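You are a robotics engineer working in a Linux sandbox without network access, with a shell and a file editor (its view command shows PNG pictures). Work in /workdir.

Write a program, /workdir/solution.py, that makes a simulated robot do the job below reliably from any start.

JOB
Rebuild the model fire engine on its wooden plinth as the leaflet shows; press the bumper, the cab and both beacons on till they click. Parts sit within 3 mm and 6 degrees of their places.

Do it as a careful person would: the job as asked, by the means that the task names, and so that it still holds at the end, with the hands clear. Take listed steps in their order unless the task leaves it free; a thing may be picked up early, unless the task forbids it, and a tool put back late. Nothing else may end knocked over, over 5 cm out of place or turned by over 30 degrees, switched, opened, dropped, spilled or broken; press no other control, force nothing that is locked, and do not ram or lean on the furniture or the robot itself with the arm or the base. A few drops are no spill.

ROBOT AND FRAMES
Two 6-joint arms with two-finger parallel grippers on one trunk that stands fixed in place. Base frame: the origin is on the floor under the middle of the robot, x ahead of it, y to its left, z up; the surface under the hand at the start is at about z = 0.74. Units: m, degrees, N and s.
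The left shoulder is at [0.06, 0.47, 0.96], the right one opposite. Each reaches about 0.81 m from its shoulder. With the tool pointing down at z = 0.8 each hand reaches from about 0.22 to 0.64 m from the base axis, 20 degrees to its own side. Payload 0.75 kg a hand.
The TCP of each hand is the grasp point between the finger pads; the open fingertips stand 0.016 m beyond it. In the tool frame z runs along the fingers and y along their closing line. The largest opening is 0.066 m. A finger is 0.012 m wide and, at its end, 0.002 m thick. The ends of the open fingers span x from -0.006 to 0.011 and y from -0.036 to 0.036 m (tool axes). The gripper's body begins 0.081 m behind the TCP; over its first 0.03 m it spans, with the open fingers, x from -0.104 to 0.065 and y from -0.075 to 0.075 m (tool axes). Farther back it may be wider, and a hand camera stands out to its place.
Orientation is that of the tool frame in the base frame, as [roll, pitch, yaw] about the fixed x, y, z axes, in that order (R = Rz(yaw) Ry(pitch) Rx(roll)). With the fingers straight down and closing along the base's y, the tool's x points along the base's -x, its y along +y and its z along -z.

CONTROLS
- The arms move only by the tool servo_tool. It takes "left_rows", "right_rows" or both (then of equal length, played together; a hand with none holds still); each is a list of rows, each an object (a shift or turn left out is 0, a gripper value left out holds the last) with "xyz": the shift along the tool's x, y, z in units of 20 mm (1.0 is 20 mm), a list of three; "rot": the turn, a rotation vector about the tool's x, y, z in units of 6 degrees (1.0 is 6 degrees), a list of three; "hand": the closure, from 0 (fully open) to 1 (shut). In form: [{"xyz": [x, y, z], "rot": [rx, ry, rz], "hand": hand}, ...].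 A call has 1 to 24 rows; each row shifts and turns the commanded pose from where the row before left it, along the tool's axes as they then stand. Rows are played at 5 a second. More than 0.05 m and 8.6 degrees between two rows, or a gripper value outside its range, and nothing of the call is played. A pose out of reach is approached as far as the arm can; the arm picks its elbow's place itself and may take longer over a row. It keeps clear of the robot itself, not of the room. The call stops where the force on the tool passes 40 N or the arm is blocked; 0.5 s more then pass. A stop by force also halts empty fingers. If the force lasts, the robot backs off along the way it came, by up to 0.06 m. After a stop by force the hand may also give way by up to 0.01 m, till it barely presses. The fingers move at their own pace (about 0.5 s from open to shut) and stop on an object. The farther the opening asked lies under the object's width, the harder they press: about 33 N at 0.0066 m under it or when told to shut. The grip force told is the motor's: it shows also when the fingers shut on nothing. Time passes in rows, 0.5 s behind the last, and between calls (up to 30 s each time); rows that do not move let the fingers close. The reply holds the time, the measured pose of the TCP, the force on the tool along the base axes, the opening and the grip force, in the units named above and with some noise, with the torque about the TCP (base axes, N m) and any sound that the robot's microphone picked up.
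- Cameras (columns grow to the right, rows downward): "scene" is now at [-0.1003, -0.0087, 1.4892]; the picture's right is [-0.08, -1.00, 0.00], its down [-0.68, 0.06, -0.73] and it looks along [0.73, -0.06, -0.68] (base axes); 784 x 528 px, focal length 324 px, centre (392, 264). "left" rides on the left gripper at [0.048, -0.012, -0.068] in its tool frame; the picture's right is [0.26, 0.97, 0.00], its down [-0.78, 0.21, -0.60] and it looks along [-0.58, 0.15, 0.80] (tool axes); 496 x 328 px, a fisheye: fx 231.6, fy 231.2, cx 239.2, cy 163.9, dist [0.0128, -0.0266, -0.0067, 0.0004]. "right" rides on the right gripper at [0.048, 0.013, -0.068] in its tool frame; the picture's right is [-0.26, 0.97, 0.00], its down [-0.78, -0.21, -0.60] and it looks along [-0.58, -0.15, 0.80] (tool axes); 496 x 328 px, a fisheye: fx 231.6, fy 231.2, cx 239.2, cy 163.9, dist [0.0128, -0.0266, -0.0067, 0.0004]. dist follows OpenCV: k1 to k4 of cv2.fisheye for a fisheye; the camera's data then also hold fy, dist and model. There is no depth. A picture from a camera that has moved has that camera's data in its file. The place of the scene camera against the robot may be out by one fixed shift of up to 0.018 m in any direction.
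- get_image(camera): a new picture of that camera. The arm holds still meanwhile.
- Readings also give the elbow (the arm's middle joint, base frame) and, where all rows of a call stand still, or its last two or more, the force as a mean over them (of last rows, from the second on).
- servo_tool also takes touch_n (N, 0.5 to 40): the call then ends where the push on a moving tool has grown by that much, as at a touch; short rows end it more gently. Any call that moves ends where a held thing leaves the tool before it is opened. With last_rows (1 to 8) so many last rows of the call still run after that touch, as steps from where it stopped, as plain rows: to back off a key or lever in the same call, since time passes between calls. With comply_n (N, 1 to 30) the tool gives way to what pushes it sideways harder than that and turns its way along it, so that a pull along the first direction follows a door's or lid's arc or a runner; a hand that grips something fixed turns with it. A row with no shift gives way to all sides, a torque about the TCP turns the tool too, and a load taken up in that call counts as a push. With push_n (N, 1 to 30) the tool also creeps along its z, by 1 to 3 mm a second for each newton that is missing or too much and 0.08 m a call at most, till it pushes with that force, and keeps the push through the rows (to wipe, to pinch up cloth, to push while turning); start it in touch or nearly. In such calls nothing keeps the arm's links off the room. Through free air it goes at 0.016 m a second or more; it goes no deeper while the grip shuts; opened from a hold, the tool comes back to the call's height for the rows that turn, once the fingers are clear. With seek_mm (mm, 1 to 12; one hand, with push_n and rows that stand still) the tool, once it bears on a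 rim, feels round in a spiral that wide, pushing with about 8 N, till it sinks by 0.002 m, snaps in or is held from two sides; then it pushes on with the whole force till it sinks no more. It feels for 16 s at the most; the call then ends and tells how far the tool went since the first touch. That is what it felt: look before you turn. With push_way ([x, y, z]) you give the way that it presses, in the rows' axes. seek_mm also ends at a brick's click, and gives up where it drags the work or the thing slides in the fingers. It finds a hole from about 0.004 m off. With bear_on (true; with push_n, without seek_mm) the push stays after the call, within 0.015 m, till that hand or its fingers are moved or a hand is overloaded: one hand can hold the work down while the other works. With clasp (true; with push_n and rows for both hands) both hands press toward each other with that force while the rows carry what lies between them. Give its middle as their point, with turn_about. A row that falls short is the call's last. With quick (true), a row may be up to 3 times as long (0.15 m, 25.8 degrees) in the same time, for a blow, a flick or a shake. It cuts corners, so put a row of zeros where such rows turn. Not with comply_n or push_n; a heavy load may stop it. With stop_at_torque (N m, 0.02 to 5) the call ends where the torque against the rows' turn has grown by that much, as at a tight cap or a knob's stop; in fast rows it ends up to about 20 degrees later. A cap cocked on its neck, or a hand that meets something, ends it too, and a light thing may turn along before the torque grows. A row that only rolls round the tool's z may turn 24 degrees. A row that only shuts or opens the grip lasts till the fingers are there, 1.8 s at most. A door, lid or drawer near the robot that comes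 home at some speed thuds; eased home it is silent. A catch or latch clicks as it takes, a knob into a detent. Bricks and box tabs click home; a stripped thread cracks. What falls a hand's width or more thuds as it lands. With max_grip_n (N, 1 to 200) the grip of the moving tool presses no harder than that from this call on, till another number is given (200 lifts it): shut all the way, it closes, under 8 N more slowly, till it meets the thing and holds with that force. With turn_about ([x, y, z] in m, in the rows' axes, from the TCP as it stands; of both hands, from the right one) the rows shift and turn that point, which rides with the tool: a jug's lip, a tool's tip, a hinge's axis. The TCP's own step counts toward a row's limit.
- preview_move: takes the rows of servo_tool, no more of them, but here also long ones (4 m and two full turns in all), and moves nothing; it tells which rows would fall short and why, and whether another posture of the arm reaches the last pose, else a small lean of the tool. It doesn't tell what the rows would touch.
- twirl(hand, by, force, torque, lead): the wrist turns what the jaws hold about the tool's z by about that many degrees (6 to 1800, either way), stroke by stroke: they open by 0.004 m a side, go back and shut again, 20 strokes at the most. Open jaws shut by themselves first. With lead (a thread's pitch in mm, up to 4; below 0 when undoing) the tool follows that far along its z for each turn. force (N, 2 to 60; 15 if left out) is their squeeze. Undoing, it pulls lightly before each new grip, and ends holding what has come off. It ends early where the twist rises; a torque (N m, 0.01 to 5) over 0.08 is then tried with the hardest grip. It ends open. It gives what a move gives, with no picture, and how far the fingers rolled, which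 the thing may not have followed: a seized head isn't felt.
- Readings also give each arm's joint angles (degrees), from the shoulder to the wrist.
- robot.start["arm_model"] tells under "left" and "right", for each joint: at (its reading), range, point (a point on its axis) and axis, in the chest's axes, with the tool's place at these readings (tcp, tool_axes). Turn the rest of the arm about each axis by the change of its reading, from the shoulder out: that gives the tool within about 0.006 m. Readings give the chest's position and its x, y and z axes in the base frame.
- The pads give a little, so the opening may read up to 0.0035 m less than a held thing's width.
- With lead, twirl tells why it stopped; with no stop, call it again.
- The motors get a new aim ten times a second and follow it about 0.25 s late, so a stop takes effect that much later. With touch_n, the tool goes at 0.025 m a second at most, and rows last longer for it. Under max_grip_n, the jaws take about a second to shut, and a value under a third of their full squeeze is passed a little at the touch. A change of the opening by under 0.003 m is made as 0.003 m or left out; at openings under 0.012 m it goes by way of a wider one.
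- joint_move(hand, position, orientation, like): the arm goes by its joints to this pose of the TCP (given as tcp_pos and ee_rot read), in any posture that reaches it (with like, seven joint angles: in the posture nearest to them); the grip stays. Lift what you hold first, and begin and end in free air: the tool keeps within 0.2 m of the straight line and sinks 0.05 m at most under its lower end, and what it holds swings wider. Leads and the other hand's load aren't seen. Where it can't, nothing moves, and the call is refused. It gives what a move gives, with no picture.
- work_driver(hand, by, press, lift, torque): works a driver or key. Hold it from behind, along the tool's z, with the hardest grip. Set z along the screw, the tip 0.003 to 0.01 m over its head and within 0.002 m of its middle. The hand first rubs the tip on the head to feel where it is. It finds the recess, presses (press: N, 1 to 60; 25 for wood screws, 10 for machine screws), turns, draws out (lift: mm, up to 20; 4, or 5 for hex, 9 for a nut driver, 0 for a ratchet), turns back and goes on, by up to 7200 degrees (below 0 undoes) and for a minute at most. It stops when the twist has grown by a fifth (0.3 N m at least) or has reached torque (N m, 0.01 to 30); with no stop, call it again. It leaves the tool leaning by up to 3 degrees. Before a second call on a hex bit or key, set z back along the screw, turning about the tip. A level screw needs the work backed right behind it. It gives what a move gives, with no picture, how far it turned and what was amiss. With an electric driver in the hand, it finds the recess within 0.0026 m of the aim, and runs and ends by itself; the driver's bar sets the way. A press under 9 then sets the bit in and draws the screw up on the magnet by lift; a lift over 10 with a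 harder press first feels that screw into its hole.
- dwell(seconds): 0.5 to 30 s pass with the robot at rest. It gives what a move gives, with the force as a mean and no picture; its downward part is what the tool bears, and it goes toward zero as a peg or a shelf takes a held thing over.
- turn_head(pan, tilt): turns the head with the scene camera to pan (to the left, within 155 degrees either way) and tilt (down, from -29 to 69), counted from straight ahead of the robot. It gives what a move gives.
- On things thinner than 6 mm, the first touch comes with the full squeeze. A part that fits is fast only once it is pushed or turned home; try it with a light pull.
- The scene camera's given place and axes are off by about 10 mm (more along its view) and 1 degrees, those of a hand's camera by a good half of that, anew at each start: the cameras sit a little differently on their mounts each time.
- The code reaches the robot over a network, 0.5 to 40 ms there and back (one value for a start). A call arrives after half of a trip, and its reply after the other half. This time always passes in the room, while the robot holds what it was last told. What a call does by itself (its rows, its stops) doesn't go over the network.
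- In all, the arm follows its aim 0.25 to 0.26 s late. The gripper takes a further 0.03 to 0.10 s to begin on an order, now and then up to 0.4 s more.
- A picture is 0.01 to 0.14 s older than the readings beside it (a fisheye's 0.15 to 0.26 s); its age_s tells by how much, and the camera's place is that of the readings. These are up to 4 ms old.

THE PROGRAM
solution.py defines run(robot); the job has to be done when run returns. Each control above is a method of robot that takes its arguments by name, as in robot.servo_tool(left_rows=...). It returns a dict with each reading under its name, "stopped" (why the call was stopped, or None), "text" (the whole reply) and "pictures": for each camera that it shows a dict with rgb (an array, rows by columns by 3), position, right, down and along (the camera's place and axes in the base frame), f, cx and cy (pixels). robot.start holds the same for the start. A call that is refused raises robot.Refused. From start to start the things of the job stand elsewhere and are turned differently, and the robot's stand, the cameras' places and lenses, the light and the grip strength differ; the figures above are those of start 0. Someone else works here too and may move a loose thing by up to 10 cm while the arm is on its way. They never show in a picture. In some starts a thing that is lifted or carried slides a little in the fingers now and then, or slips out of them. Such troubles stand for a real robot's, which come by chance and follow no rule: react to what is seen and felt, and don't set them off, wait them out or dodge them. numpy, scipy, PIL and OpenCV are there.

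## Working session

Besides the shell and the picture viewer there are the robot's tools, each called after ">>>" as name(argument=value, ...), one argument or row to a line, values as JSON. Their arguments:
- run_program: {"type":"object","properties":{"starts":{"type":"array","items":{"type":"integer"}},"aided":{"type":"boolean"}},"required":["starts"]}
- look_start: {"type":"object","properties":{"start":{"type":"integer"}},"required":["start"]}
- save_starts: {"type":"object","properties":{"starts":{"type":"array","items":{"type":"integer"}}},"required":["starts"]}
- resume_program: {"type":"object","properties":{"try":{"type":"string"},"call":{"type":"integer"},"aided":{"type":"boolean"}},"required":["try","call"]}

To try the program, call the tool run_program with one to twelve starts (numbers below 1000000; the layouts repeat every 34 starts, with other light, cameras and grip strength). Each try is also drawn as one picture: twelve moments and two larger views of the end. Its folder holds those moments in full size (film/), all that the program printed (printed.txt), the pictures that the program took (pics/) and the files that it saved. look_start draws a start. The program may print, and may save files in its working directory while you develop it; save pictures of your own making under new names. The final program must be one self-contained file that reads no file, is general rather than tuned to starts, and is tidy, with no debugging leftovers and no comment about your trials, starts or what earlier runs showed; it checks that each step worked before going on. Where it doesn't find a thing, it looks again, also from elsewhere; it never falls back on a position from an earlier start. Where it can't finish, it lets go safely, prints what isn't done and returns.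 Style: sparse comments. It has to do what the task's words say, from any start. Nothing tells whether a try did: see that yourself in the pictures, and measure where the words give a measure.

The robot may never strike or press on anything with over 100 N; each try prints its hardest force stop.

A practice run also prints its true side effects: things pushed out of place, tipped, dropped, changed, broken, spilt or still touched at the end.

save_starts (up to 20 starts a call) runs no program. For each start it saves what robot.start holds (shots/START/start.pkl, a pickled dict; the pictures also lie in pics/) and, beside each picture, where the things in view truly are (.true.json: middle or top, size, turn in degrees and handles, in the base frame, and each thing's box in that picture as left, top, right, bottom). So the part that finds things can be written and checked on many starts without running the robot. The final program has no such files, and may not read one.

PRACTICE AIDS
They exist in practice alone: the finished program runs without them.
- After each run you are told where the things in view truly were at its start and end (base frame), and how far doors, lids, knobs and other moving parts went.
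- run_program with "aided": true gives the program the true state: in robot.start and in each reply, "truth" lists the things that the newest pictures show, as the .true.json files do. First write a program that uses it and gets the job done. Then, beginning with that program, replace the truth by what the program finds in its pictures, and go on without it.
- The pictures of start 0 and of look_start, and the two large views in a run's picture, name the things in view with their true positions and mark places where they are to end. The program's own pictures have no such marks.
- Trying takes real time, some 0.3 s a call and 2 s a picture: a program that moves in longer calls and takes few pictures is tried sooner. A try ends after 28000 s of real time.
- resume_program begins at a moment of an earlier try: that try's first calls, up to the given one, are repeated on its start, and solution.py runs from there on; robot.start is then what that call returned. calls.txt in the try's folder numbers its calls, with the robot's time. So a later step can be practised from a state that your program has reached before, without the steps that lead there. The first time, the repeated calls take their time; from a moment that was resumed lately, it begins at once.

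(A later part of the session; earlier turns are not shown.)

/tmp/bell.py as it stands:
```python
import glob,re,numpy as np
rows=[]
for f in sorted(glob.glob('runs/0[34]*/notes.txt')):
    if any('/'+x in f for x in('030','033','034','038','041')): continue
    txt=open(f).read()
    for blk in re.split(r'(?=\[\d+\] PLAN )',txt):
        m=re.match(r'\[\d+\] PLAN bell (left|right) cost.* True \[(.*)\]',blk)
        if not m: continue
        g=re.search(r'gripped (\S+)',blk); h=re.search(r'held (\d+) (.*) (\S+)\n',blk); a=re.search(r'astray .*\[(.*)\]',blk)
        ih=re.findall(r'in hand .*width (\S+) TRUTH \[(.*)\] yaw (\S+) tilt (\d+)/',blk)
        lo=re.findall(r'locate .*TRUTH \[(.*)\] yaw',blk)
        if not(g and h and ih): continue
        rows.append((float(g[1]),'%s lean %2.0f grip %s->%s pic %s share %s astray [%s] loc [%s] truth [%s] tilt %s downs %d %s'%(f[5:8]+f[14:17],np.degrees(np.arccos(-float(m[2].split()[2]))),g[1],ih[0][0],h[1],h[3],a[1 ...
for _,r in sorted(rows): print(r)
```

>>> run_program(
  starts=[206,207,208,209,210,211],
  aided=true,
)

```text
start 206: the program ran to its end; ended at 1597 s after 1335 calls; force stops 0; side effects: none; picture: runs/043_start206/film.png
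truly, at the start (base frame, m): fire engine chassis middle [0.511, -0.047, 0.784], turned -90.0 degrees; headlight panel middle [0.711, 0.176, 0.749], turned 1.0 degrees; siren middle [0.597, 0.186, 0.758], turned 79.0 degrees; cab interior middle [0.333, 0.152, 0.765], turned 57.0 degrees; engine cover middle [0.306, 0.258, 0.761], turned -113.0 degrees; tool locker middle [0.633, -0.387, 0.752], turned -148.0 degrees; yellow ladder middle [0.524, -0.31, 0.755], turned 142.0 degrees; boom cradle middle [0.512, -0.462, 0.767], turned 147.0 degrees; boom turret middle [0.374, -0.297, 0.764], turned 57.0 degrees; main boom middle [0.401, -0.052, 0.758], turned -88.0 degrees; basket boom middle [0.324, -0.12, 0.754], turned 93.0 degrees; rescue basket middle [0.387, -0.364, 0.76], turned 71.0 degrees; front bumper middle [0.629, 0.289, 0.753], turned 25.0 degrees; fire engine cab middle [0.418, 0.376, 0.778], turned 40.0 degrees; amber beacon middle [0.34, 0.329, 0.755], turned -50.0 degrees; amber beacon middle [0.412, -0.184, 0.755], turned -129.0 degrees
truly, at the end (base frame, m): fire engine chassis middle [0.511, -0.047, 0.784], turned -90.0 degrees; headlight panel middle [0.511, 0.111, 0.8], turned -91.0 degrees; siren middle [0.481, 0.116, 0.8], turned -90.0 degrees; cab interior middle [0.511, 0.075, 0.801], turned -90.0 degrees; engine cover middle [0.511, 0.01, 0.809], turned -91.0 degrees; tool locker middle [0.484, -0.087, 0.819], turned -90.0 degrees; boom cradle middle [0.512, -0.021, 0.831], turned -90.0 degrees; boom turret middle [0.511, -0.177, 0.828], turned 0.0 degrees; main boom middle [0.512, -0.092, 0.848], turned -90.0 degrees; basket boom middle [0.511, -0.109, 0.858], turned -90.0 degrees; rescue basket middle [0.511, -0.209, 0.868],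 turned 90.0 degrees; front bumper middle [0.511, 0.117, 0.788], turned -90.0 degrees; fire engine cab middle [0.511, 0.066, 0.814], turned -90.0 degrees; amber beacon middle [0.495, 0.075, 0.845], turned -155.0 degrees; amber beacon middle [0.527, 0.075, 0.845], turned -70.0 degrees
built 16 calls 1335 pictures 160 troubles []

start 207: the program ran to its end; ended at 2008 s after 1687 calls; force stops 0; side effects: none; picture: runs/043_start207/film.png
truly, at the start (base frame, m): fire engine chassis middle [0.454, -0.076, 0.784], turned -92.0 degrees; headlight panel middle [0.58, 0.254, 0.744], turned 59.0 degrees; brass bell middle [0.525, 0.229, 0.756], turned 162.0 degrees; siren middle [0.531, -0.079, 0.758], turned 166.0 degrees; cab interior middle [0.318, 0.177, 0.765], turned -9.0 degrees; engine cover middle [0.381, 0.176, 0.761], turned -131.0 degrees; tool locker middle [0.533, -0.177, 0.755], turned -89.0 degrees; yellow ladder middle [0.485, -0.313, 0.755], turned 10.0 degrees; boom cradle middle [0.29, -0.316, 0.767], turned -83.0 degrees; boom turret middle [0.274, -0.41, 0.764], turned -52.0 degrees; main boom middle [0.344, -0.078, 0.758], turned -89.0 degrees; basket boom middle [0.274, -0.086, 0.754], turned -91.0 degrees; rescue basket middle [0.36, -0.443, 0.76], turned 18.0 degrees; front bumper middle [0.45, 0.27, 0.756], turned -175.0 degrees; fire engine cab middle [0.475, 0.375, 0.776], turned 0.0 degrees; amber beacon middle [0.346, 0.226, 0.755], turned 22.0 degrees
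truly, at the end (base frame, m): fire engine chassis middle [0.454, -0.076, 0.784], turned -92.0 degrees; headlight panel middle [0.459, 0.081, 0.8], turned -92.0 degrees; siren middle [0.429, 0.088, 0.8], turned -91.0 degrees; cab interior middle [0.458, 0.046, 0.801], turned -92.0 degrees; engine cover middle [0.456, -0.019, 0.809], turned 88.0 degrees; tool locker middle [0.425, -0.115, 0.819], turned 89.0 degrees; boom cradle middle [0.455, -0.05, 0.831], turned 89.0 degrees; boom turret middle [0.45, -0.206, 0.828], turned -91.0 degrees; main boom middle [0.452, -0.122, 0.848], turned -92.0 degrees; basket boom middle [0.452, -0.139, 0.858], turned -92.0 degrees; rescue basket middle [0.448, -0.239, 0.868], turned 89.0 degrees; front bumper middle [0.459, 0.088, 0.788], turned -92.0 degrees; fire engine cab middle [0.457, 0.036, 0.814], turned -92.0 degrees; amber beacon middle [0.474, 0.045, 0.845], turned -24.0 degrees; amber beacon middle [0.442, 0.046, 0.845], turned -118.0 degrees
built 16 calls 1687 pictures 193 troubles [' locker things have been moved']

start 208: the program ran to its end; ended at 1485 s after 991 calls; force stops 0; side effects: none; picture: runs/043_start208/film.png
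truly, at the start (base frame, m): fire engine chassis middle [0.509, -0.1, 0.784], turned -91.0 degrees; headlight panel middle [0.482, 0.272, 0.757], turned 105.0 degrees; brass bell middle [0.571, 0.238, 0.756], turned -98.0 degrees; siren middle [0.623, 0.221, 0.746], turned 74.0 degrees; cab interior middle [0.431, 0.194, 0.765], turned -49.0 degrees; engine cover middle [0.407, 0.067, 0.761], turned 101.0 degrees; tool locker middle [0.728, -0.367, 0.747], turned -86.0 degrees; yellow ladder middle [0.644, -0.331, 0.747], turned 26.0 degrees; boom cradle middle [0.314, -0.303, 0.767], turned 128.0 degrees; boom turret middle [0.336, -0.227, 0.764], turned -178.0 degrees; main boom middle [0.397, -0.387, 0.758], turned -2.0 degrees; basket boom middle [0.325, -0.072, 0.754], turned -90.0 degrees; rescue basket middle [0.488, -0.462, 0.76], turned 91.0 degrees; fire engine cab middle [0.371, 0.34, 0.778], turned 138.0 degrees; amber beacon middle [0.378, 0.209, 0.755], turned 122.0 degrees; amber beacon middle [0.282, 0.139, 0.755], turned -59.0 degrees
truly, at the end (base frame, m): fire engine chassis middle [0.509, -0.1, 0.784], turned -91.0 degrees; headlight panel middle [0.511, 0.057, 0.8], turned -90.0 degrees; brass bell middle [0.645, 0.008, 0.746], turned -93.0 degrees; siren middle [0.481, 0.063, 0.8], turned -91.0 degrees; cab interior middle [0.431, 0.194, 0.765], turned -49.0 degrees; engine cover middle [0.407, 0.067, 0.761], turned 101.0 degrees; tool locker middle [0.728, -0.367, 0.747], turned -86.0 degrees; yellow ladder middle [0.644, -0.331, 0.747], turned 26.0 degrees; boom cradle middle [0.314, -0.303, 0.767], turned 128.0 degrees; boom turret middle [0.336, -0.227, 0.764], turned -178.0 degrees; main boom middle [0.397, -0.387, 0.758], turned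 -2.0 degrees; basket boom middle [0.325, -0.072, 0.754], turned -90.0 degrees; rescue basket middle [0.488, -0.462, 0.76], turned 91.0 degrees; front bumper middle [0.511, 0.064, 0.788], turned -91.0 degrees; fire engine cab middle [0.372, 0.34, 0.778], turned 138.0 degrees; amber beacon middle [0.378, 0.209, 0.755], turned 122.0 degrees
Stopped: the bell won't go on. Not done: bell, interior, cab, left beacon, right beacon, engine cover, cradle, ladder, locker, turret, main boom, basket boom, basket.
built 3 calls 991 pictures 141 troubles [' bumper the bumper lies otherwise than thought', ' headlight panel things have been moved', ' bell the bell slipped out', " bell the bell doesn't sit", ' bell no hand gets at the bell', ' bell no hand gets at the bell', ' bell no hand gets at the bell', ' bell no hand gets at the bell', ' bell no hand gets at the bell', ' bell no hand gets at the bell', ' bell no hand gets at the bell', ' bell no hand gets at the bell', ' bell no hand gets at the bell', ' bell no hand gets at the bell', ' bell no hand gets at the bell']

start 209: the program ran to its end; ended at 4607 s after 3398 calls; force stops 0; side effects: none; picture: runs/043_start209/film.png
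truly, at the start (base frame, m): fire engine chassis middle [0.52, -0.043, 0.784], turned 92.0 degrees; headlight panel middle [0.511, 0.192, 0.757], turned -2.0 degrees; brass bell middle [0.584, 0.301, 0.756], turned -54.0 degrees; siren middle [0.545, 0.283, 0.758], turned 94.0 degrees; cab interior middle [0.441, 0.206, 0.765], turned 111.0 degrees; engine cover middle [0.325, 0.22, 0.761], turned -55.0 degrees; tool locker middle [0.536, -0.435, 0.755], turned 65.0 degrees; yellow ladder middle [0.526, -0.297, 0.755], turned -43.0 degrees; boom cradle middle [0.361, 0.088, 0.767], turned 92.0 degrees; boom turret middle [0.424, -0.468, 0.764], turned -18.0 degrees; main boom middle [0.403, -0.118, 0.758], turned 106.0 degrees; basket boom middle [0.303, -0.21, 0.754], turned 94.0 degrees; rescue basket middle [0.311, -0.415, 0.76], turned -11.0 degrees; front bumper middle [0.715, 0.232, 0.748], turned 161.0 degrees; fire engine cab middle [0.412, 0.294, 0.778], turned -97.0 degrees; amber beacon middle [0.411, 0.119, 0.755], turned -84.0 degrees
truly, at the end (base frame, m): fire engine chassis middle [0.523, -0.043, 0.784], turned 92.0 degrees; headlight panel middle [0.529, -0.2, 0.8], turned 93.0 degrees; brass bell middle [0.5, -0.207, 0.799], turned 105.0 degrees; cab interior middle [0.528, -0.164, 0.801], turned 92.0 degrees; engine cover middle [0.525, -0.099, 0.809], turned -88.0 degrees; tool locker middle [0.55, -0.002, 0.819], turned 92.0 degrees; yellow ladder middle [0.494, -0.004, 0.819], turned -88.0 degrees; boom cradle middle [0.525, -0.069, 0.831], turned 92.0 degrees; boom turret middle [0.518, 0.087, 0.828], turned -178.0 degrees; main boom middle [0.522, 0.002, 0.848], turned 92.0 degrees; basket boom middle [0.521, 0.019, 0.858], turned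 92.0 degrees; rescue basket middle [0.518, 0.119, 0.868], turned 93.0 degrees; front bumper middle [0.53, -0.206, 0.788], turned 93.0 degrees; fire engine cab middle [0.528, -0.155, 0.814], turned 93.0 degrees; amber beacon middle [0.512, -0.165, 0.845], turned 19.0 degrees; amber beacon middle [0.544, -0.164, 0.845], turned -36.0 degrees
built 16 calls 3398 pictures 446 troubles [' bumper the grip on the bumper missed', ' bumper the grip on the bumper missed', ' bell the bell slipped out', " bell the bell doesn't sit", " bell the bell doesn't sit", " left beacon the left beacon doesn't sit", " left beacon the left beacon doesn't sit", ' left beacon the left beacon sits badly in the hand', " right beacon the beacon isn't where it was", ' right beacon the beacon slipped out', ' main boom the main boom slipped out']

start 210: the program ran to its end; ended at 62 s after 44 calls; force stops 0; side effects: none; picture: runs/043_start210/film.png
truly, at the start (base frame, m): fire engine chassis middle [0.511, -0.047, 0.784], turned -90.0 degrees; headlight panel middle [0.711, 0.289, 0.749], turned -64.0 degrees; siren middle [0.507, 0.324, 0.758], turned -71.0 degrees; cab interior middle [0.42, 0.192, 0.765], turned -104.0 degrees; engine cover middle [0.315, 0.294, 0.761], turned 81.0 degrees; tool locker middle [0.624, -0.342, 0.753], turned 135.0 degrees; yellow ladder middle [0.509, -0.33, 0.755], turned 60.0 degrees; boom cradle middle [0.493, -0.463, 0.767], turned -11.0 degrees; boom turret middle [0.333, -0.27, 0.764], turned -28.0 degrees; main boom middle [0.401, -0.052, 0.758], turned -88.0 degrees; basket boom middle [0.318, -0.097, 0.754], turned 94.0 degrees; rescue basket middle [0.362, -0.344, 0.76], turned 179.0 degrees; front bumper middle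 [0.561, 0.262, 0.756], turned -120.0 degrees; fire engine cab middle [0.427, 0.278, 0.778], turned -40.0 degrees; amber beacon middle [0.36, 0.161, 0.755], turned 121.0 degrees; green work board middle [0.439, -0.047, 0.744], turned -90.0 degrees
truly, at the end (base frame, m): fire engine chassis middle [0.511, -0.047, 0.784], turned -90.0 degrees; headlight panel middle [0.711, 0.289, 0.749], turned -64.0 degrees; siren middle [0.507, 0.324, 0.758], turned -71.0 degrees; cab interior middle [0.42, 0.192, 0.765], turned -104.0 degrees; engine cover middle [0.315, 0.294, 0.761], turned 81.0 degrees; tool locker middle [0.624, -0.342, 0.753], turned 135.0 degrees; yellow ladder middle [0.509, -0.33, 0.755], turned 60.0 degrees; boom cradle middle [0.493, -0.463, 0.767], turned -11.0 degrees; boom turret middle [0.333, -0.27, 0.764], turned -28.0 degrees; main boom middle [0.401, -0.052, 0.758], turned -88.0 degrees; basket boom middle [0.318, -0.097, 0.754], turned 94.0 degrees; rescue basket middle [0.362, -0.344, 0.76], turned 179.0 degrees; front bumper middle [0.561, 0.262, 0.756], turned -120.0 degrees; fire engine cab middle [0.427, 0.278, 0.778], turned -40.0 degrees; amber beacon middle [0.36, 0.161, 0.755], turned 121.0 degrees; amber beacon middle [0.514, 0.388, 0.755], turned 7.0 degrees
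Stopped: the right camera can't make out the board. Not done: bumper, headlight panel, siren, bell, interior, cab, left beacon, right beacon, engine cover, cradle, ladder, locker, turret, main boom, basket boom, basket.
built -1 calls 44 pictures 12 troubles []

start 211: the program ran to its end; ended at 1491 s after 1294 calls; force stops 0; side effects: none; picture: runs/043_start211/film.png
truly, at the start (base frame, m): fire engine chassis middle [0.494, -0.066, 0.784], turned -89.0 degrees; headlight panel middle [0.701, 0.21, 0.749], turned -117.0 degrees; brass bell middle [0.529, 0.229, 0.756], turned -110.0 degrees; cab interior middle [0.366, 0.195, 0.765], turned -30.0 degrees; engine cover middle [0.281, 0.099, 0.761], turned -24.0 degrees; tool locker middle [0.603, -0.412, 0.754], turned -115.0 degrees; yellow ladder middle [0.516, -0.343, 0.755], turned 79.0 degrees; boom cradle middle [0.426, -0.403, 0.767], turned 124.0 degrees; boom turret middle [0.325, -0.369, 0.764], turned 36.0 degrees; main boom middle [0.382, -0.028, 0.758], turned 89.0 degrees; basket boom middle [0.315, -0.085, 0.754], turned -88.0 degrees; rescue basket middle [0.537, -0.468, 0.76], turned -14.0 degrees; front bumper middle [0.542, 0.316, 0.756], turned -110.0 degrees; fire engine cab middle [0.313, 0.279, 0.778], turned -97.0 degrees; amber beacon middle [0.375, 0.278, 0.755], turned 86.0 degrees; amber beacon middle [0.269, -0.059, 0.755], turned 141.0 degrees
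truly, at the end (base frame, m): fire engine chassis middle [0.494, -0.066, 0.784], turned -89.0 degrees; headlight panel middle [0.491, 0.092, 0.8], turned -89.0 degrees; siren middle [0.461, 0.096, 0.8], turned -88.0 degrees; cab interior middle [0.492, 0.055, 0.801], turned -89.0 degrees; engine cover middle [0.493, -0.009, 0.809], turned -89.0 degrees; tool locker middle [0.468, -0.106, 0.819], turned -89.0 degrees; boom cradle middle [0.494, -0.04, 0.831], turned 91.0 degrees; boom turret middle [0.497, -0.196, 0.828], turned 1.0 degrees; main boom middle [0.496, -0.112, 0.848], turned -89.0 degrees; basket boom middle [0.496, -0.129, 0.858], turned -89.0 degrees; rescue basket middle [0.497, -0.229, 0.868], turned 91.0 degrees; front bumper middle [0.491, 0.098, 0.788], turned -89.0 degrees; fire engine cab middle [0.492, 0.047, 0.814], turned -89.0 degrees; amber beacon middle [0.508, 0.056, 0.845], turned 121.0 degrees; amber beacon middle [0.476, 0.056, 0.845], turned -168.0 degrees
built 16 calls 1294 pictures 153 troubles []
```

```bash
cd /workdir && ./py fin.py 043 | cut -c1-150; sed -i "s/runs\/0\[34\]\*/runs\/043*/" /tmp/bell.py; ./py /tmp/bell.py; cat runs/043_start210/notes.txt | cut -c1-200; sed -n '/PLAN bell/,$p' runs/043_start208/notes.txt | grep -vE "locate|look |find |looked" | cut -c1-150 | head -64
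```

```text
043_start206 16 snaps 4 maxerr 1.2 []
043_start207 16 snaps 5 maxerr 1.7 []
043_start208 16 snaps 1 maxerr 356.8 ['bell [ 53.2 103.9 -52.4] yaw 0 tilt 100', 'interior [-170.7  -83.1  -35.9] yaw 42 tilt 0', 'engine cover [-108.
043_start209 16 snaps 5 maxerr 3.0 ['siren [ 2.9 -0.2  0.6] yaw 1 tilt 0']
043_start210 16 snaps 0 maxerr 447.0 ['headlight panel [-177.6  200.   -50.8] yaw 26 tilt 0', 'siren [-207.    26.2  -41.4] yaw 19 tilt 0', 'interior 
043_start211 16 snaps 4 maxerr 1.6 []
043206 lean 14 grip 9.4->9.4 pic 61 share 0.62 astray [-0.22 -0.31  0.18] loc [-0.4 -0.6 -0.1] truth [-0.1 -0.7  0.4] tilt 2 downs 9 
043207 lean 14 grip 9.700000000000001->9.7 pic 86 share 0.50 astray [0.5  0.06 0.45] loc [-1.  -0.  -0.1] truth [-1.  -0.7  0.5] tilt 1 downs 20 
043208 lean 30 grip 9.700000000000001->9.7 pic 117 share 0.22 astray [-0.14  0.01  0.33] loc [-0.7 -1.  -0.1] truth [1.1 0.1 0.4] tilt 4 downs 143 True
043209 lean  0 grip 9.700000000000001->9.7 pic 108 share 0.29 astray [ 2.65 -0.01 -0.16] loc [ 0.6 -0.1 -0.1] truth [2.9 2.6 9.4] tilt 1 downs 20 True
043209 lean 14 grip 9.700000000000001->9.7 pic 143 share 0.30 astray [ 1.19  0.   -0.09] loc [-0.2 -0.2 -0.1] truth [2.1 1.7 1.6] tilt 0 downs 41 True
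043209 lean 23 grip 9.700000000000001->9.7 pic 188 share 0.00 astray [-2.14 -0.    0.66] loc [ 0.2  0.4 -0.1] truth [1.8 1.2 1.5] tilt 1 downs 21 
043211 lean 14 grip 9.700000000000001->9.7 pic 62 share 0.58 astray [-1.18  0.13  0.94] loc [-0.6 -0.3 -0.1] truth [-0.7 -0.4  0.3] tilt 0 downs 15 
043208 lean 30 grip 10.9->10.6 pic 88 share 0.34 astray [ 0.72 -0.25 -0.25] loc [-0.7 -1.1 -0.1] truth [-0.4 -0.5 -0.2] tilt 1 downs 0 True
[11]    look left 2 False -0.17 -0.02 -0.50 0.09 0.10 -0.05
[14]    look left 3 True -20.69 44.17 5.72 1.68 0.26 0.58
[17]    look left 4 True -3.02 -3.18 -3.14 -0.49 -0.10 -0.13
[23]    look left 6 True -1.54 0.07 -0.16 0.05 -0.25 -0.00
[32]    look left 9 True 0.04 -1.56 -0.55 0.27 0.08 0.17
[44] cpu 13 rss 242
[521] PLAN bell left cost 4.5 width 10.6 opening 32.0 [135.72 298.7    8.35] -> [106.87 122.23  41.92] True [ 0.35  0.36 -0.87]
[525]    likeness 1.46 False
[537]    gripped 10.9 21.0
[539]    held 88 0.39 -0.24 0.23 -0.03 -0.06 -0.02 0.34
[540]    astray 0.68 -0.25 -0.27 0.12 -0.21 -0.19 [ 0.72 -0.25 -0.25]
[543]    follow 7 match 0.44/0.44 share 0.65/0.43
[543]    in hand 89 0.65 0.03 0.06 0.04 -0.06 0.02 width 10.6 TRUTH [-0.4 -0.5 -0.2] yaw 31 tilt 1/0
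[543]    watch chassis 0.29 0.17 0.00 -0.00 -0.00 -0.11 0.52
[543]    watch carrier -0.00 -0.03 0.00 0.00 -0.00 -0.01 0.43
[544]    >> servo_tool stopped in row 1 (left hand): the held thing left the tool; the commanded pose is now the measured one ['heard: thud']
[545] TROUBLE bell the bell slipped out
[547] CKPT bell
[568]       try [ 22.2 -10.2   9.5] [ 0.52 -0.85 -0.05] [0.83 0.2 ] score 104 area 213 share 0.42 red 0.00 gap -8.6 sunk 8.6
[568]       try [ 22.8 -10.5  10.4] [0.29 0.69 0.67] [ 0.95 -0.16] score 86 area 185 share 0.42 red 0.00 gap -8.8 sunk 8.8
[568]       try [ 22.3 -11.2   9.3] [-0.41  0.91 -0.1 ] [ 0.9  -0.12] score 102 area 223 share 0.52 red 0.00 gap -8.6 sunk 8.6
[568]       try [22.4 -7.6  8.3] [0.04 0.88 0.47] [-0.86 -0.51] score 78 area 144 share 0.49 red 0.00 gap -9.1 sunk 9.1
[568]       try [ 23.9 -12.2   7. ] [-0.75 -0.46 -0.47] [-0.58  0.32] score 79 area 155 share 0.53 red 0.00 gap -8.1 sunk 8.1
[568]       try [22.8 -9.2  8.1] [-0.61 -0.27  0.75] [-0.79  0.12] score 75 area 144 share 0.42 red 0.00 gap -8.1 sunk 8.1
[568]       try [ 22.9 -21.3   8.3] [-0.74  0.44  0.52] [ 0.14 -0.66] score 66 area 143 share 0.48 red 0.00 gap -9.1 sunk 9.1
[568]       try [ 23.2 -10.7   9.6] [0.46 0.3  0.84] [ 0.2  -0.86] score 70 area 135 share 0.49 red 0.00 gap -8.4 sunk 8.4
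[568]       try [ 27.8 -10.8   9.7] [ 0.81 -0.59 -0.02] [ 0.3  -0.51] score 40 area 95 share 0.43 red 0.00 gap -9.1 sunk 9.1
[568]       try [22.6 -5.   9. ] [-0.43  0.82  0.37] [ 0.68 -0.59] score 56 area 173 share 0.46 red 0.00 gap -9.1 sunk 9.1
[568]    SALVAGE bell [91, 92, 93, 94] None
[583]    found bell [207. 133.  -2.] 1.27 0.26 TRUTH [-0.5 -0.6 -0. ] yaw 71 tilt 100/90
[583] PLAN bell left cost 4.9 width 13.4 opening 32.0 [207.08 132.84  -1.72] -> False False [ 0.41 -0.45 -0.79]
[587]    likeness 1.38 CLIMBED
[602]    gripped 17.1 24.8
[604]    held 101 0.54 0.89 0.28 0.39 0.04 -0.24 0.46
[607]    follow 7 match 0.86/0.86 share 0.46/0.35
[607]    in hand 102 -0.70 0.01 -0.42 -0.01 -0.04 0.00 width 17.1 TRUTH [-0.6  1.5 -0. ] yaw 64 tilt 107/90
[607]    astray 0.44 0.90 -0.82 0.71 0.34 -0.35 [ 0.47  0.91 -0.75]
[607]    onward ((62.5175475489068), ([-1.,  0.,  0.]), ([-0.19,  0.57, -0.8 ]))
[611]    follow 7 match 0.61/0.61 share 0.45/0.37
[611]    in hand 103 -0.77 0.01 -0.39 -0.00 -0.00 0.00 width 17.1 TRUTH [-0.4 -1.6  0.3] yaw 65 tilt 106/90
[623] CKPT bell
[633]    found bell [-123.  319.    6.] 1.28 0.24 TRUTH [ 1.6 -0.7 -0. ] yaw 64 tilt 100/90
[633] PLAN bell left cost 2.3 width 10.6 opening 32.0 [-122.88  318.75    6.28] -> False False [-0.35 -0.15 -0.92]
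[636]    likeness 1.41 False
[650]    gripped 11.2 20.2
[652]    held 109 -0.17 -0.01 -0.05 -0.07 -0.00 0.19 0.55
[655]    follow 7 match 0.84/0.85 share 0.61/0.56
[655]    in hand 110 -0.18 -0.00 -0.18 -0.00 -0.39 0.01 width 11.2 TRUTH [ 1.3 -1.  -0. ] yaw 64 tilt 100/90
[655]    astray 0.64 -0.03 -0.95 -0.10 -0.07 0.09 [ 0.65 -0.05 -0.96]
[655]    onward ((1.9480317026700813), ([-0.22,  0.  ,  0.97]), ([ 0.14, -0.8 , -0.58]))
[659]    follow 7 match 0.42/0.42 share 0.53/0.50
[659]    in hand 111 0.07 -0.02 -0.05 -0.01 -0.58 0.01 width 11.2 TRUTH [ 0.3 -1.7  0.7] yaw 113 tilt 24/12
[674] CKPT bell
[685]    found bell [121. 223.   8.] 1.51 0.61 TRUTH [-0.7 -0.9 -0.1] yaw 34 tilt 0/0
[685] PLAN bell left cost 4.5 width 10.6 opening 32.0 [121.39 223.31   8.36] -> [107.45 122.31  41.92] True [ 0.43  0.25 -0.87]
[689]    likeness 1.44 False
[698]    settle True 7 [ 1.1  -1.86  9.17] -> [-0.47 -0.46 -0.96] [-0.3   0.09 -0.05] trim [-0.04 -0.12  0.16 -0.01 -0.17 -0.04]
[712]    gripped 9.700000000000001 22.7
[714]    held 117 0.10 0.01 0.06 0.00 -0.01 -0.00 0.22
[715]    astray -0.15 0.01 0.33 0.11 -0.03 -0.21 [-0.14  0.01  0.33]
[718]    follow 0 match 0.73/0.73 share 0.25/0.25
[718]    in hand 118 0.03 -0.00 0.01 -0.01 -0.02 -0.00 width 9.7 TRUTH [1.1 0.1 0.4] yaw 11 tilt 4/0
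[718]    watch chassis 0.29 0.20 0.00 0.00 -0.00 -0.08 0.63
[718]    watch carrier -0.00 -0.00 0.00 0.00 -0.00 -0.00 0.39
[724]    follow 0 match 0.72/0.72 share 0.26/0.26
[724]    in hand 119 0.02 0.00 0.00 0.00 -0.00 0.00 width 9.7 TRUTH [ 1.  -0.6  1.1] yaw 11 tilt 4/0
[724]    watch chassis 0.25 0.26 0.00 0.01 -0.00 0.04 0.64
[724]    watch carrier 0.00 -0.01 0.00 0.00 -0.00 -0.00 0.11
[725]    down 8.4 [ 0.14 -0.66  9.76] [-0.09 -0.07 -0.19] [-0.9, 1.8, 4.6]
[726]    down 8.4 [ 0.37 -0.51  6.34] [ 0.05  0.07 -0.18] [-13.3, 15.0, 2.4]
```

```bash
cd /workdir && cat src/c_pic.py src/d_kin.py; ls runs/043_start210/pics
```

```text
# Pictures

BOARD = np.array([170.0, 440.0])
TABLE = -8.0
PITCH = 20.0


def sample(image, uv):
    """The image's values at these pixels, interpolated."""
    flat = uv.reshape(-1, 2).astype(np.float32)
    n = len(flat)
    padded = np.zeros((n // 1000 + 1, 1000, 2), np.float32)
    padded.reshape(-1, 2)[:n] = flat
    values = cv2.remap(image, padded, None, cv2.INTER_LINEAR, borderMode=cv2.BORDER_REPLICATE)
    return values.reshape(-1, *image.shape[2:])[:n].reshape(uv.shape[:-1] + image.shape[2:])


def blur(image, sigma):
    return cv2.GaussianBlur(image, (0, 0), sigma)


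def grown(mask, by):
    kernel = cv2.getStructuringElement(cv2.MORPH_ELLIPSE, (2 * abs(by) + 1,) * 2)
    return (cv2.dilate if by > 0 else cv2.erode)(mask.astype(np.uint8), kernel) > 0


@functools.cache
def pixel_grid(width, height):
    return np.stack(np.meshgrid(np.arange(width), np.arange(height)), 2).astype(np.float32)


class Picture:
    def __init__(self, data):
        self.rgb = np.asarray(data["rgb"], np.float32)
        self.f = np.array([data["f"], data.get("fy", data["f"])])
        self.centre = np.array([data["cx"], data["cy"]])
        self.dist = data["dist"] if data.get("model") == "fisheye" else None
        u, _, v = np.linalg.svd(np.stack([data["right"], data["down"], data["along"]], 1))
        self.told = pose(1000 * np.array(data["position"]), u @ v)
        self.T, self.depth = self.told, None
        self.smooth = blur(self.rgb, 0.7)
        h, w = self.rgb.shape[:2]
        self.pixels = pixel_grid(w, h)
        self.free = np.zeros((h, w), bool)
        self.free[3:-3, 3:-3] = True
        if self.dist is not None:
            self.free &= np.linalg.norm(self.pixels - [w / 2, h / 2], axis=2) < 0.475 * w
        self.frame = self.free
        soft = blur(self.rgb, 1.5)
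        self.green = (soft[..., 1] > 1.12 * soft[..., 0]) & (soft[..., 1] > np.maximum(soft[..., 2], 20))

    def seen_from(self, T, free=None):
        other = copy.copy(self)
        other.T, other.free = T, self.free if free is None else free
        return other

    def bend(self, t):
        k, s = self.dist, t * t
        return 1 + s * (k[0] + s * (k[1] + s * (k[2] + s * k[3])))

    def pixel(self, local):
        if self.dist is None:
            scale = 1 / np.maximum(local[..., 2], 1e-3)
        else:
            r = np.maximum(np.hypot(local[..., 0], local[..., 1]), 1e-9)
            t = np.minimum(np.arctan2(r, local[..., 2]), 1.3)
            scale = t * self.bend(t) / r
        return local[..., :2] * scale[..., None] * self.f + self.centre

    def ray(self, uv):
        xy = (uv - self.centre) / self.f
        if self.dist is None:
            return unit(np.concatenate([xy, np.ones_like(xy[..., :1])], -1))
        t = r = np.clip(np.linalg.norm(xy, axis=-1, keepdims=True), 1e-9, 1.15)
        for _ in range(6):
            t = r / self.bend(t)
        return np.concatenate([unit(xy) * np.sin(t), np.cos(t)], -1)

    def project(self, points):
        return self.pixel(apply(inv(self.T), points))

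    def on_level(self, uv, z=0.0, at=None):
        T = self.T if at is None else at
        d = self.ray(uv) @ T[:3, :3].T
        return T[:3, 3] + d * ((z - T[2, 3]) / np.minimum(d[..., 2:], -1e-3))

    def shows(self, uv):
        h, w = self.free.shape
        return self.free[np.clip(np.rint(uv[..., 1]).astype(int), 0, h - 1),
                         np.clip(np.rint(uv[..., 0]).astype(int), 0, w - 1)]

    def covered(self, solids, T):
        """The pixels that these solids cover when they stand at T."""
        mask = np.zeros(self.free.shape, np.uint8)
        for _, points, *_ in solids:
            local = apply(inv(self.T) @ T, points)
            if len(local) <= 16:
                t = np.linspace(0, 1, 12)[:, None, None, None]
                local = (local[:, None] * t + local[None] * (1 - t)).reshape(-1, 3)
            local = local[local[:, 2] > 0.2 * np.linalg.norm(local, axis=1)]
            if len(local) >= 3:
                cv2.fillConvexPoly(mask, cv2.convexHull(np.rint(self.pixel(local) * 8).astype(np.int32)), 1, shift=3)
        return mask > 0


def grid_marks(pic):
    """Points on the board's printed lines: their rays, the normals of their planes of sight, weights."""
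    region = grown(grown(pic.green, 1), -4) & pic.free
    if region.sum() < 1500:
        return None
    g = blur(np.log(pic.rgb.sum(2) + 10), 1.25)
    gx, gy, xx, xy, yy = (cv2.Sobel(g, cv2.CV_32F, i, j) / (8 if i + j == 1 else 4)
                          for i, j in ((1, 0), (0, 1), (2, 0), (1, 1), (0, 2)))
    ridge = np.maximum(np.hypot((xx - yy) / 2, xy) - (xx + yy) / 2, 0)
    angle = 0.5 * np.arctan2(blur(-2 * xy * ridge, 2.5), blur((yy - xx) * ridge, 2.5))
    nx, ny = np.cos(angle), np.sin(angle)
    curve = -(xx * nx * nx + 2 * xy * nx * ny + yy * ny * ny)
    along = xx * ny * ny - 2 * xy * nx * ny + yy * nx * nx
    floor = max(0.003, 4.5 * np.median(np.abs(along[region])))
    shift = (gx * nx + gy * ny) / np.maximum(curve, 1e-6)
    m = region & (np.abs(shift) < 0.55) & (curve > floor)
    if m.sum() < 150:
        return None
    uv = pic.pixels[m] + shift[m, None] * np.c_[nx[m], ny[m]]
    rays = pic.ray(uv)
    return rays, unit(np.cross(rays, pic.ray(uv + np.c_[-ny[m], nx[m]]))), np.minimum(curve[m] / floor - 0.7, 4.0)


def grid_axes(normals, R):
    lean = np.abs(normals @ R.T)[:, :2]
    return 1 - lean.argmin(1), lean.min(1)


def fit_grid(pic, marks, T, prior, scales=(4, 3, 2, 1.5, 1, 0.7, 0.5, 0.5)):
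    """The camera pose near T that lays the marks on the grid, its information, and the share that fits."""
    rays, normals, weight = marks
    axis, lean = grid_axes(normals, T[:3, :3])
    use = (lean < 0.15) & (rays @ T[2, :3] < -0.3)
    rays, axis, weight = rays[use], axis[use], weight[use]
    if len(rays) < 120:
        return T, np.zeros((6, 6)), 0.0
    i, start = np.arange(len(rays)), T
    for scale in scales:
        d = rays @ T[:3, :3].T
        t = -T[2, 3] / np.minimum(d[:, 2], -0.05)
        x = (T[:3, 3] + d * t[:, None])[i, axis]
        across = np.zeros_like(d)
        across[i, axis], across[:, 2] = 1, d[i, axis] * t / T[2, 3]
        zoom = pic.f[0] / (t * np.linalg.norm(across, axis=1))
        J = np.c_[across, np.cross(d * t[:, None], across)] * zoom[:, None]
        r = (x - np.round(x / PITCH) * PITCH) * zoom
        w = 0.1 * weight / (1 + (r / scale) ** 2) ** 2
        info = J.T @ (J * w[:, None])
        T = nudge(T, -np.linalg.solve(info + prior, J.T @ (w * r) + prior @ offset(T, start)))
    return T, info, float(weight[np.abs(r) < 0.8].sum() / weight.sum())


def find_grid(pic, marks, T):
    """As fit_grid, for a pose that may be several degrees and some grid cells out."""
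    use = np.flatnonzero(marks[0] @ T[2, :3] < -0.6)
    if len(use) < 120:
        return T, np.zeros((6, 6)), 0.0
    rays, normals, weight = (m[use[thinned(len(use), 600)]] for m in marks)
    heights = np.maximum(T[2, 3] + np.arange(-40, 40, 1.0), 30)
    tries = []
    for tip in itertools.product(np.arange(-8, 9) * 0.017, repeat=2):
        R = turn([*tip, 0]) @ T[:3, :3]
        R = rz(-np.angle(weight @ np.exp(4j * np.arctan2(normals @ R[1], normals @ R[0]))) / 4) @ R
        axis, d = grid_axes(normals, R)[0], rays @ R.T
        waves = np.array([np.exp(2j * np.pi / PITCH * np.outer(heights, d[m, j] / -d[m, 2])) @ weight[m]
                          for j, m in ((0, axis == 0), (1, axis == 1))])
        k = np.abs(waves).sum(0).argmax()
        phase = -np.angle(waves[:, k]) * PITCH / (2 * np.pi)
        xy = phase + np.round((T[:2, 3] - phase) / PITCH) * PITCH
        tries.append((np.abs(waves[:, k]).sum(), pose([*xy, heights[k]], R)))
    tries.sort(key=lambda tried: -tried[0])
    return max((fit_grid(pic, marks, tried, spread(10, 3)) for _, tried in tries[:3]), key=lambda fit: fit[2])


def grid_cells(pic, marks, T):
    """Shifts of T by whole cells, each with how well it suits the board's outline and heavy lines."""
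    rays, normals, weight = marks
    green = grown(grown(pic.green, 2), -2)
    steep = pic.free & (pic.ray(pic.pixels) @ T[2, :3] < -0.45)
    inner = pic.on_level(pic.pixels[steep & grown(green, -3)][::10], at=T)[:, :2]
    rim = pic.on_level(pic.pixels[steep & green & ~grown(green, -1) & grown(pic.free, -2)], at=T)[:, :2]
    axis, d = grid_axes(normals, T[:3, :3])[0], rays @ T[:3, :3].T
    lines = np.rint((T[:2, 3] + d[:, :2] * (-T[2, 3] / np.minimum(d[:, 2:], -0.05))) / PITCH).astype(int)
    heavy = [np.bincount(lines[axis == j, j] % 5, weight[axis == j] ** 2, 5) + 1 for j in (0, 1)]
    for cell in itertools.product(range(-4, 5), repeat=2):
        shift = PITCH * np.array(cell)
        on_rim = (np.abs((np.abs(rim + shift) - BOARD).max(1) - 2) < 6).sum()
        beyond = (np.abs(inner + shift) > BOARD + 8).any(1).sum()
        lined = sum(heavy[j][-cell[j] % 5] / heavy[j].sum() for j in (0, 1))
        yield pose(T[:3, 3] + [*shift, 0], T[:3, :3]), on_rim / 10 - beyond / 5 + 10 * lined


def sight_grid(pic, guess, doubt):
    """The camera's pose by the grid and its information, or None where the grid doesn't settle it."""
    marks = grid_marks(pic)
    if marks is None:
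        return None
    wide = np.diag(doubt)[:3].max() > 2.5 ** 2
    T, info, share = find_grid(pic, marks, guess) if wide else fit_grid(pic, marks, guess, np.linalg.inv(doubt) / 4)
    weight = np.linalg.inv(doubt + np.linalg.inv(info + spread(1e3, 1e3)))

    def surprise(tried):
        return offset(tried, guess) @ weight @ offset(tried, guess)

    if wide:
        (first, T), (second, _) = sorted(((surprise(c) / 2 - merit, c) for c, merit in grid_cells(pic, marks, T)),
                                         key=lambda pair: pair[0])[:2]
        if second - first < 4 or share < 0.86 or surprise(T) > 35:
            return None
    return (T, info) if share > 0.7 and surprise(T) < 70 else None


# Arm kinematics, and how far the readings are from the truth

UPPER_ARM, FOREARM, HAND, CRANK = 305.94, 300.0, 199.7, 11.31 * DEG


def forward(shoulder, q):
    base = rz(q[0])
    fore = base @ ry(q[1] + q[2])
    R = fore @ rz(q[3]) @ ry(q[4]) @ rz(q[5])
    return pose(shoulder + base @ ry(q[1] + CRANK)[:, 2] * UPPER_ARM + fore[:, 2] * FOREARM + R[:, 2] * HAND, R)


def inverse(shoulder, T):
    """The joint angles for one or more tool poses, and the span from shoulder to wrist that they ask for."""
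    d = T[..., :3, 3] - T[..., :3, 2] * HAND - shoulder
    span = np.linalg.norm(d, axis=-1)
    s = np.clip(span, 50, UPPER_ARM + FOREARM - 1e-3)
    swing = np.arctan2(d[..., 1], d[..., 0])
    lift = (np.arctan2(np.hypot(d[..., 0], d[..., 1]), d[..., 2]) - CRANK
            - np.arccos((UPPER_ARM ** 2 + s * s - FOREARM ** 2) / (2 * UPPER_ARM * s)))
    elbow = np.pi + CRANK - np.arccos((UPPER_ARM ** 2 + FOREARM ** 2 - s * s) / (2 * UPPER_ARM * FOREARM))
    fore = Rotation.from_euler("ZY", np.stack([swing, lift + elbow], -1)).as_matrix()
    M = np.swapaxes(fore, -1, -2) @ T[..., :3, :3]
    wrist = (np.arctan2(M[..., 1, 2], M[..., 0, 2]), np.arccos(np.clip(M[..., 2, 2], -1, 1)),
             np.arctan2(M[..., 2, 1], -M[..., 2, 0]))
    return np.stack([swing, lift, elbow, *wrist], -1), span


def gravity_load(q):
    """Gravity's torque on each joint, as a share of the shoulder's at full stretch."""
    fore = ry(q[1] + q[2])
    hand = fore @ rz(q[3]) @ ry(q[4])
    twist = 0.09 * np.cross(UP, hand[:, 2])
    elbow = 0.45 * fore[0, 2] + twist[1]
    return np.array([0, 0.61 * np.sin(q[1] + CRANK) + elbow, elbow, twist @ fore[:, 2], twist @ hand[:, 1], 0])


class Calibration:
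    """A Kalman filter from joint readings to the hand camera's true pose.

    State: joint offsets, flex under gravity, the camera's mount, the arm's stand, and
    joint errors that hold only near the last posture seen.
    """
    SIGMA = np.r_[np.array([1, 1, 1, 2.5, 2.5, 2, 0, 0.7, 1.5, 1.5, 1.5, 0]) * DEG, 8, 6, 9, np.full(3, 1.2 * DEG),
                  25, 25, 6, np.array([0.3, 0.3, 1.5, 0.05, 0.08, 0.1, 0.15, 0.15, 0.1]) * DEG]
    LOCAL = slice(24, 30)

    def __init__(self, shoulder, mount, world_from_base):
        self.shoulder, self.mount = shoulder, mount
        self.stand = world_from_base @ pose(shoulder)
        self.x, self.P = np.zeros(30), np.diag(self.SIGMA ** 2 + 1e-14)
        self.last, self.sightings = np.zeros(6), 0

    def nearness(self, q):
        return np.exp(-np.linalg.norm((q - self.last) / [0.5, 0.5, 0.5, 0.8, 0.8, 1.5]))

    def errors(self, q, x):
        return x[:6] + x[6:12] * gravity_load(q) + x[self.LOCAL]

    def model(self, q, x):
        tool = nudge(self.stand, x[18:24]) @ forward(np.zeros(3), q + self.errors(q, x))
        return tool @ nudge(self.mount, x[12:18])

    def state_at(self, q):
        fade = np.ones(30)
        fade[self.LOCAL] = self.nearness(q)
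        P = self.P * np.outer(fade, fade) + np.diag((1 - fade ** 2) * self.SIGMA ** 2)
        return self.x * fade, P

    def camera(self, q):
        return self.model(q, np.r_[self.x[:24], self.x[self.LOCAL] * self.nearness(q)])

    def jacobian(self, q, x):
        T = self.model(q, x)
        return T, np.array([offset(self.model(q, x + d), T) for d in np.eye(30) * 1e-5]).T * 1e5

    def doubt(self, q):
        x, P = self.state_at(q)
        H = self.jacobian(q, x)[1]
        return H @ P @ H.T + np.linalg.inv(spread(0.1, 0.03))

    def learn(self, q, T, info):
        start, P = self.state_at(q)
        noise = np.linalg.inv(info + spread(1e3, 1e3)) + np.linalg.inv(spread(0.1, 0.04))
        x = start
        for _ in range(3 if self.sightings < 6 else 1):
            guess, H = self.jacobian(q, x)
            gain = P @ H.T @ np.linalg.inv(H @ P @ H.T + noise)
            x = start + gain @ (offset(T, guess) + H @ (x - start))
        P = P - gain @ H @ P
        self.x, self.P, self.last = x, (P + P.T) / 2, q
        self.sightings += 1

    def true_joints(self, camera):
        tool = inv(nudge(self.stand, self.x[18:24])) @ camera @ inv(nudge(self.mount, self.x[12:18]))
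        return inverse(np.zeros(3), tool)

    def joints(self, camera):
        """The readings at which the camera truly has this pose."""
        q = true = self.true_joints(camera)[0]
        for _ in range(2):
            q = true - self.errors(q, np.r_[self.x[:24], self.x[self.LOCAL] * self.nearness(q)])
        return q
000_left.json
000_left.png
000_right.json
000_right.png
000_scene.json
000_scene.png
008_scene.json
008_scene.png
013_left.json
013_left.png
017_left.json
017_left.png
020_left.json
020_left.png
024_left.json
024_left.png
027_left.json
027_left.png
031_left.json
031_left.png
034_left.json
034_left.png
038_left.json
038_left.png
041_left.json
041_left.png
045_left.json
045_left.png
048_left.json
048_left.png
```

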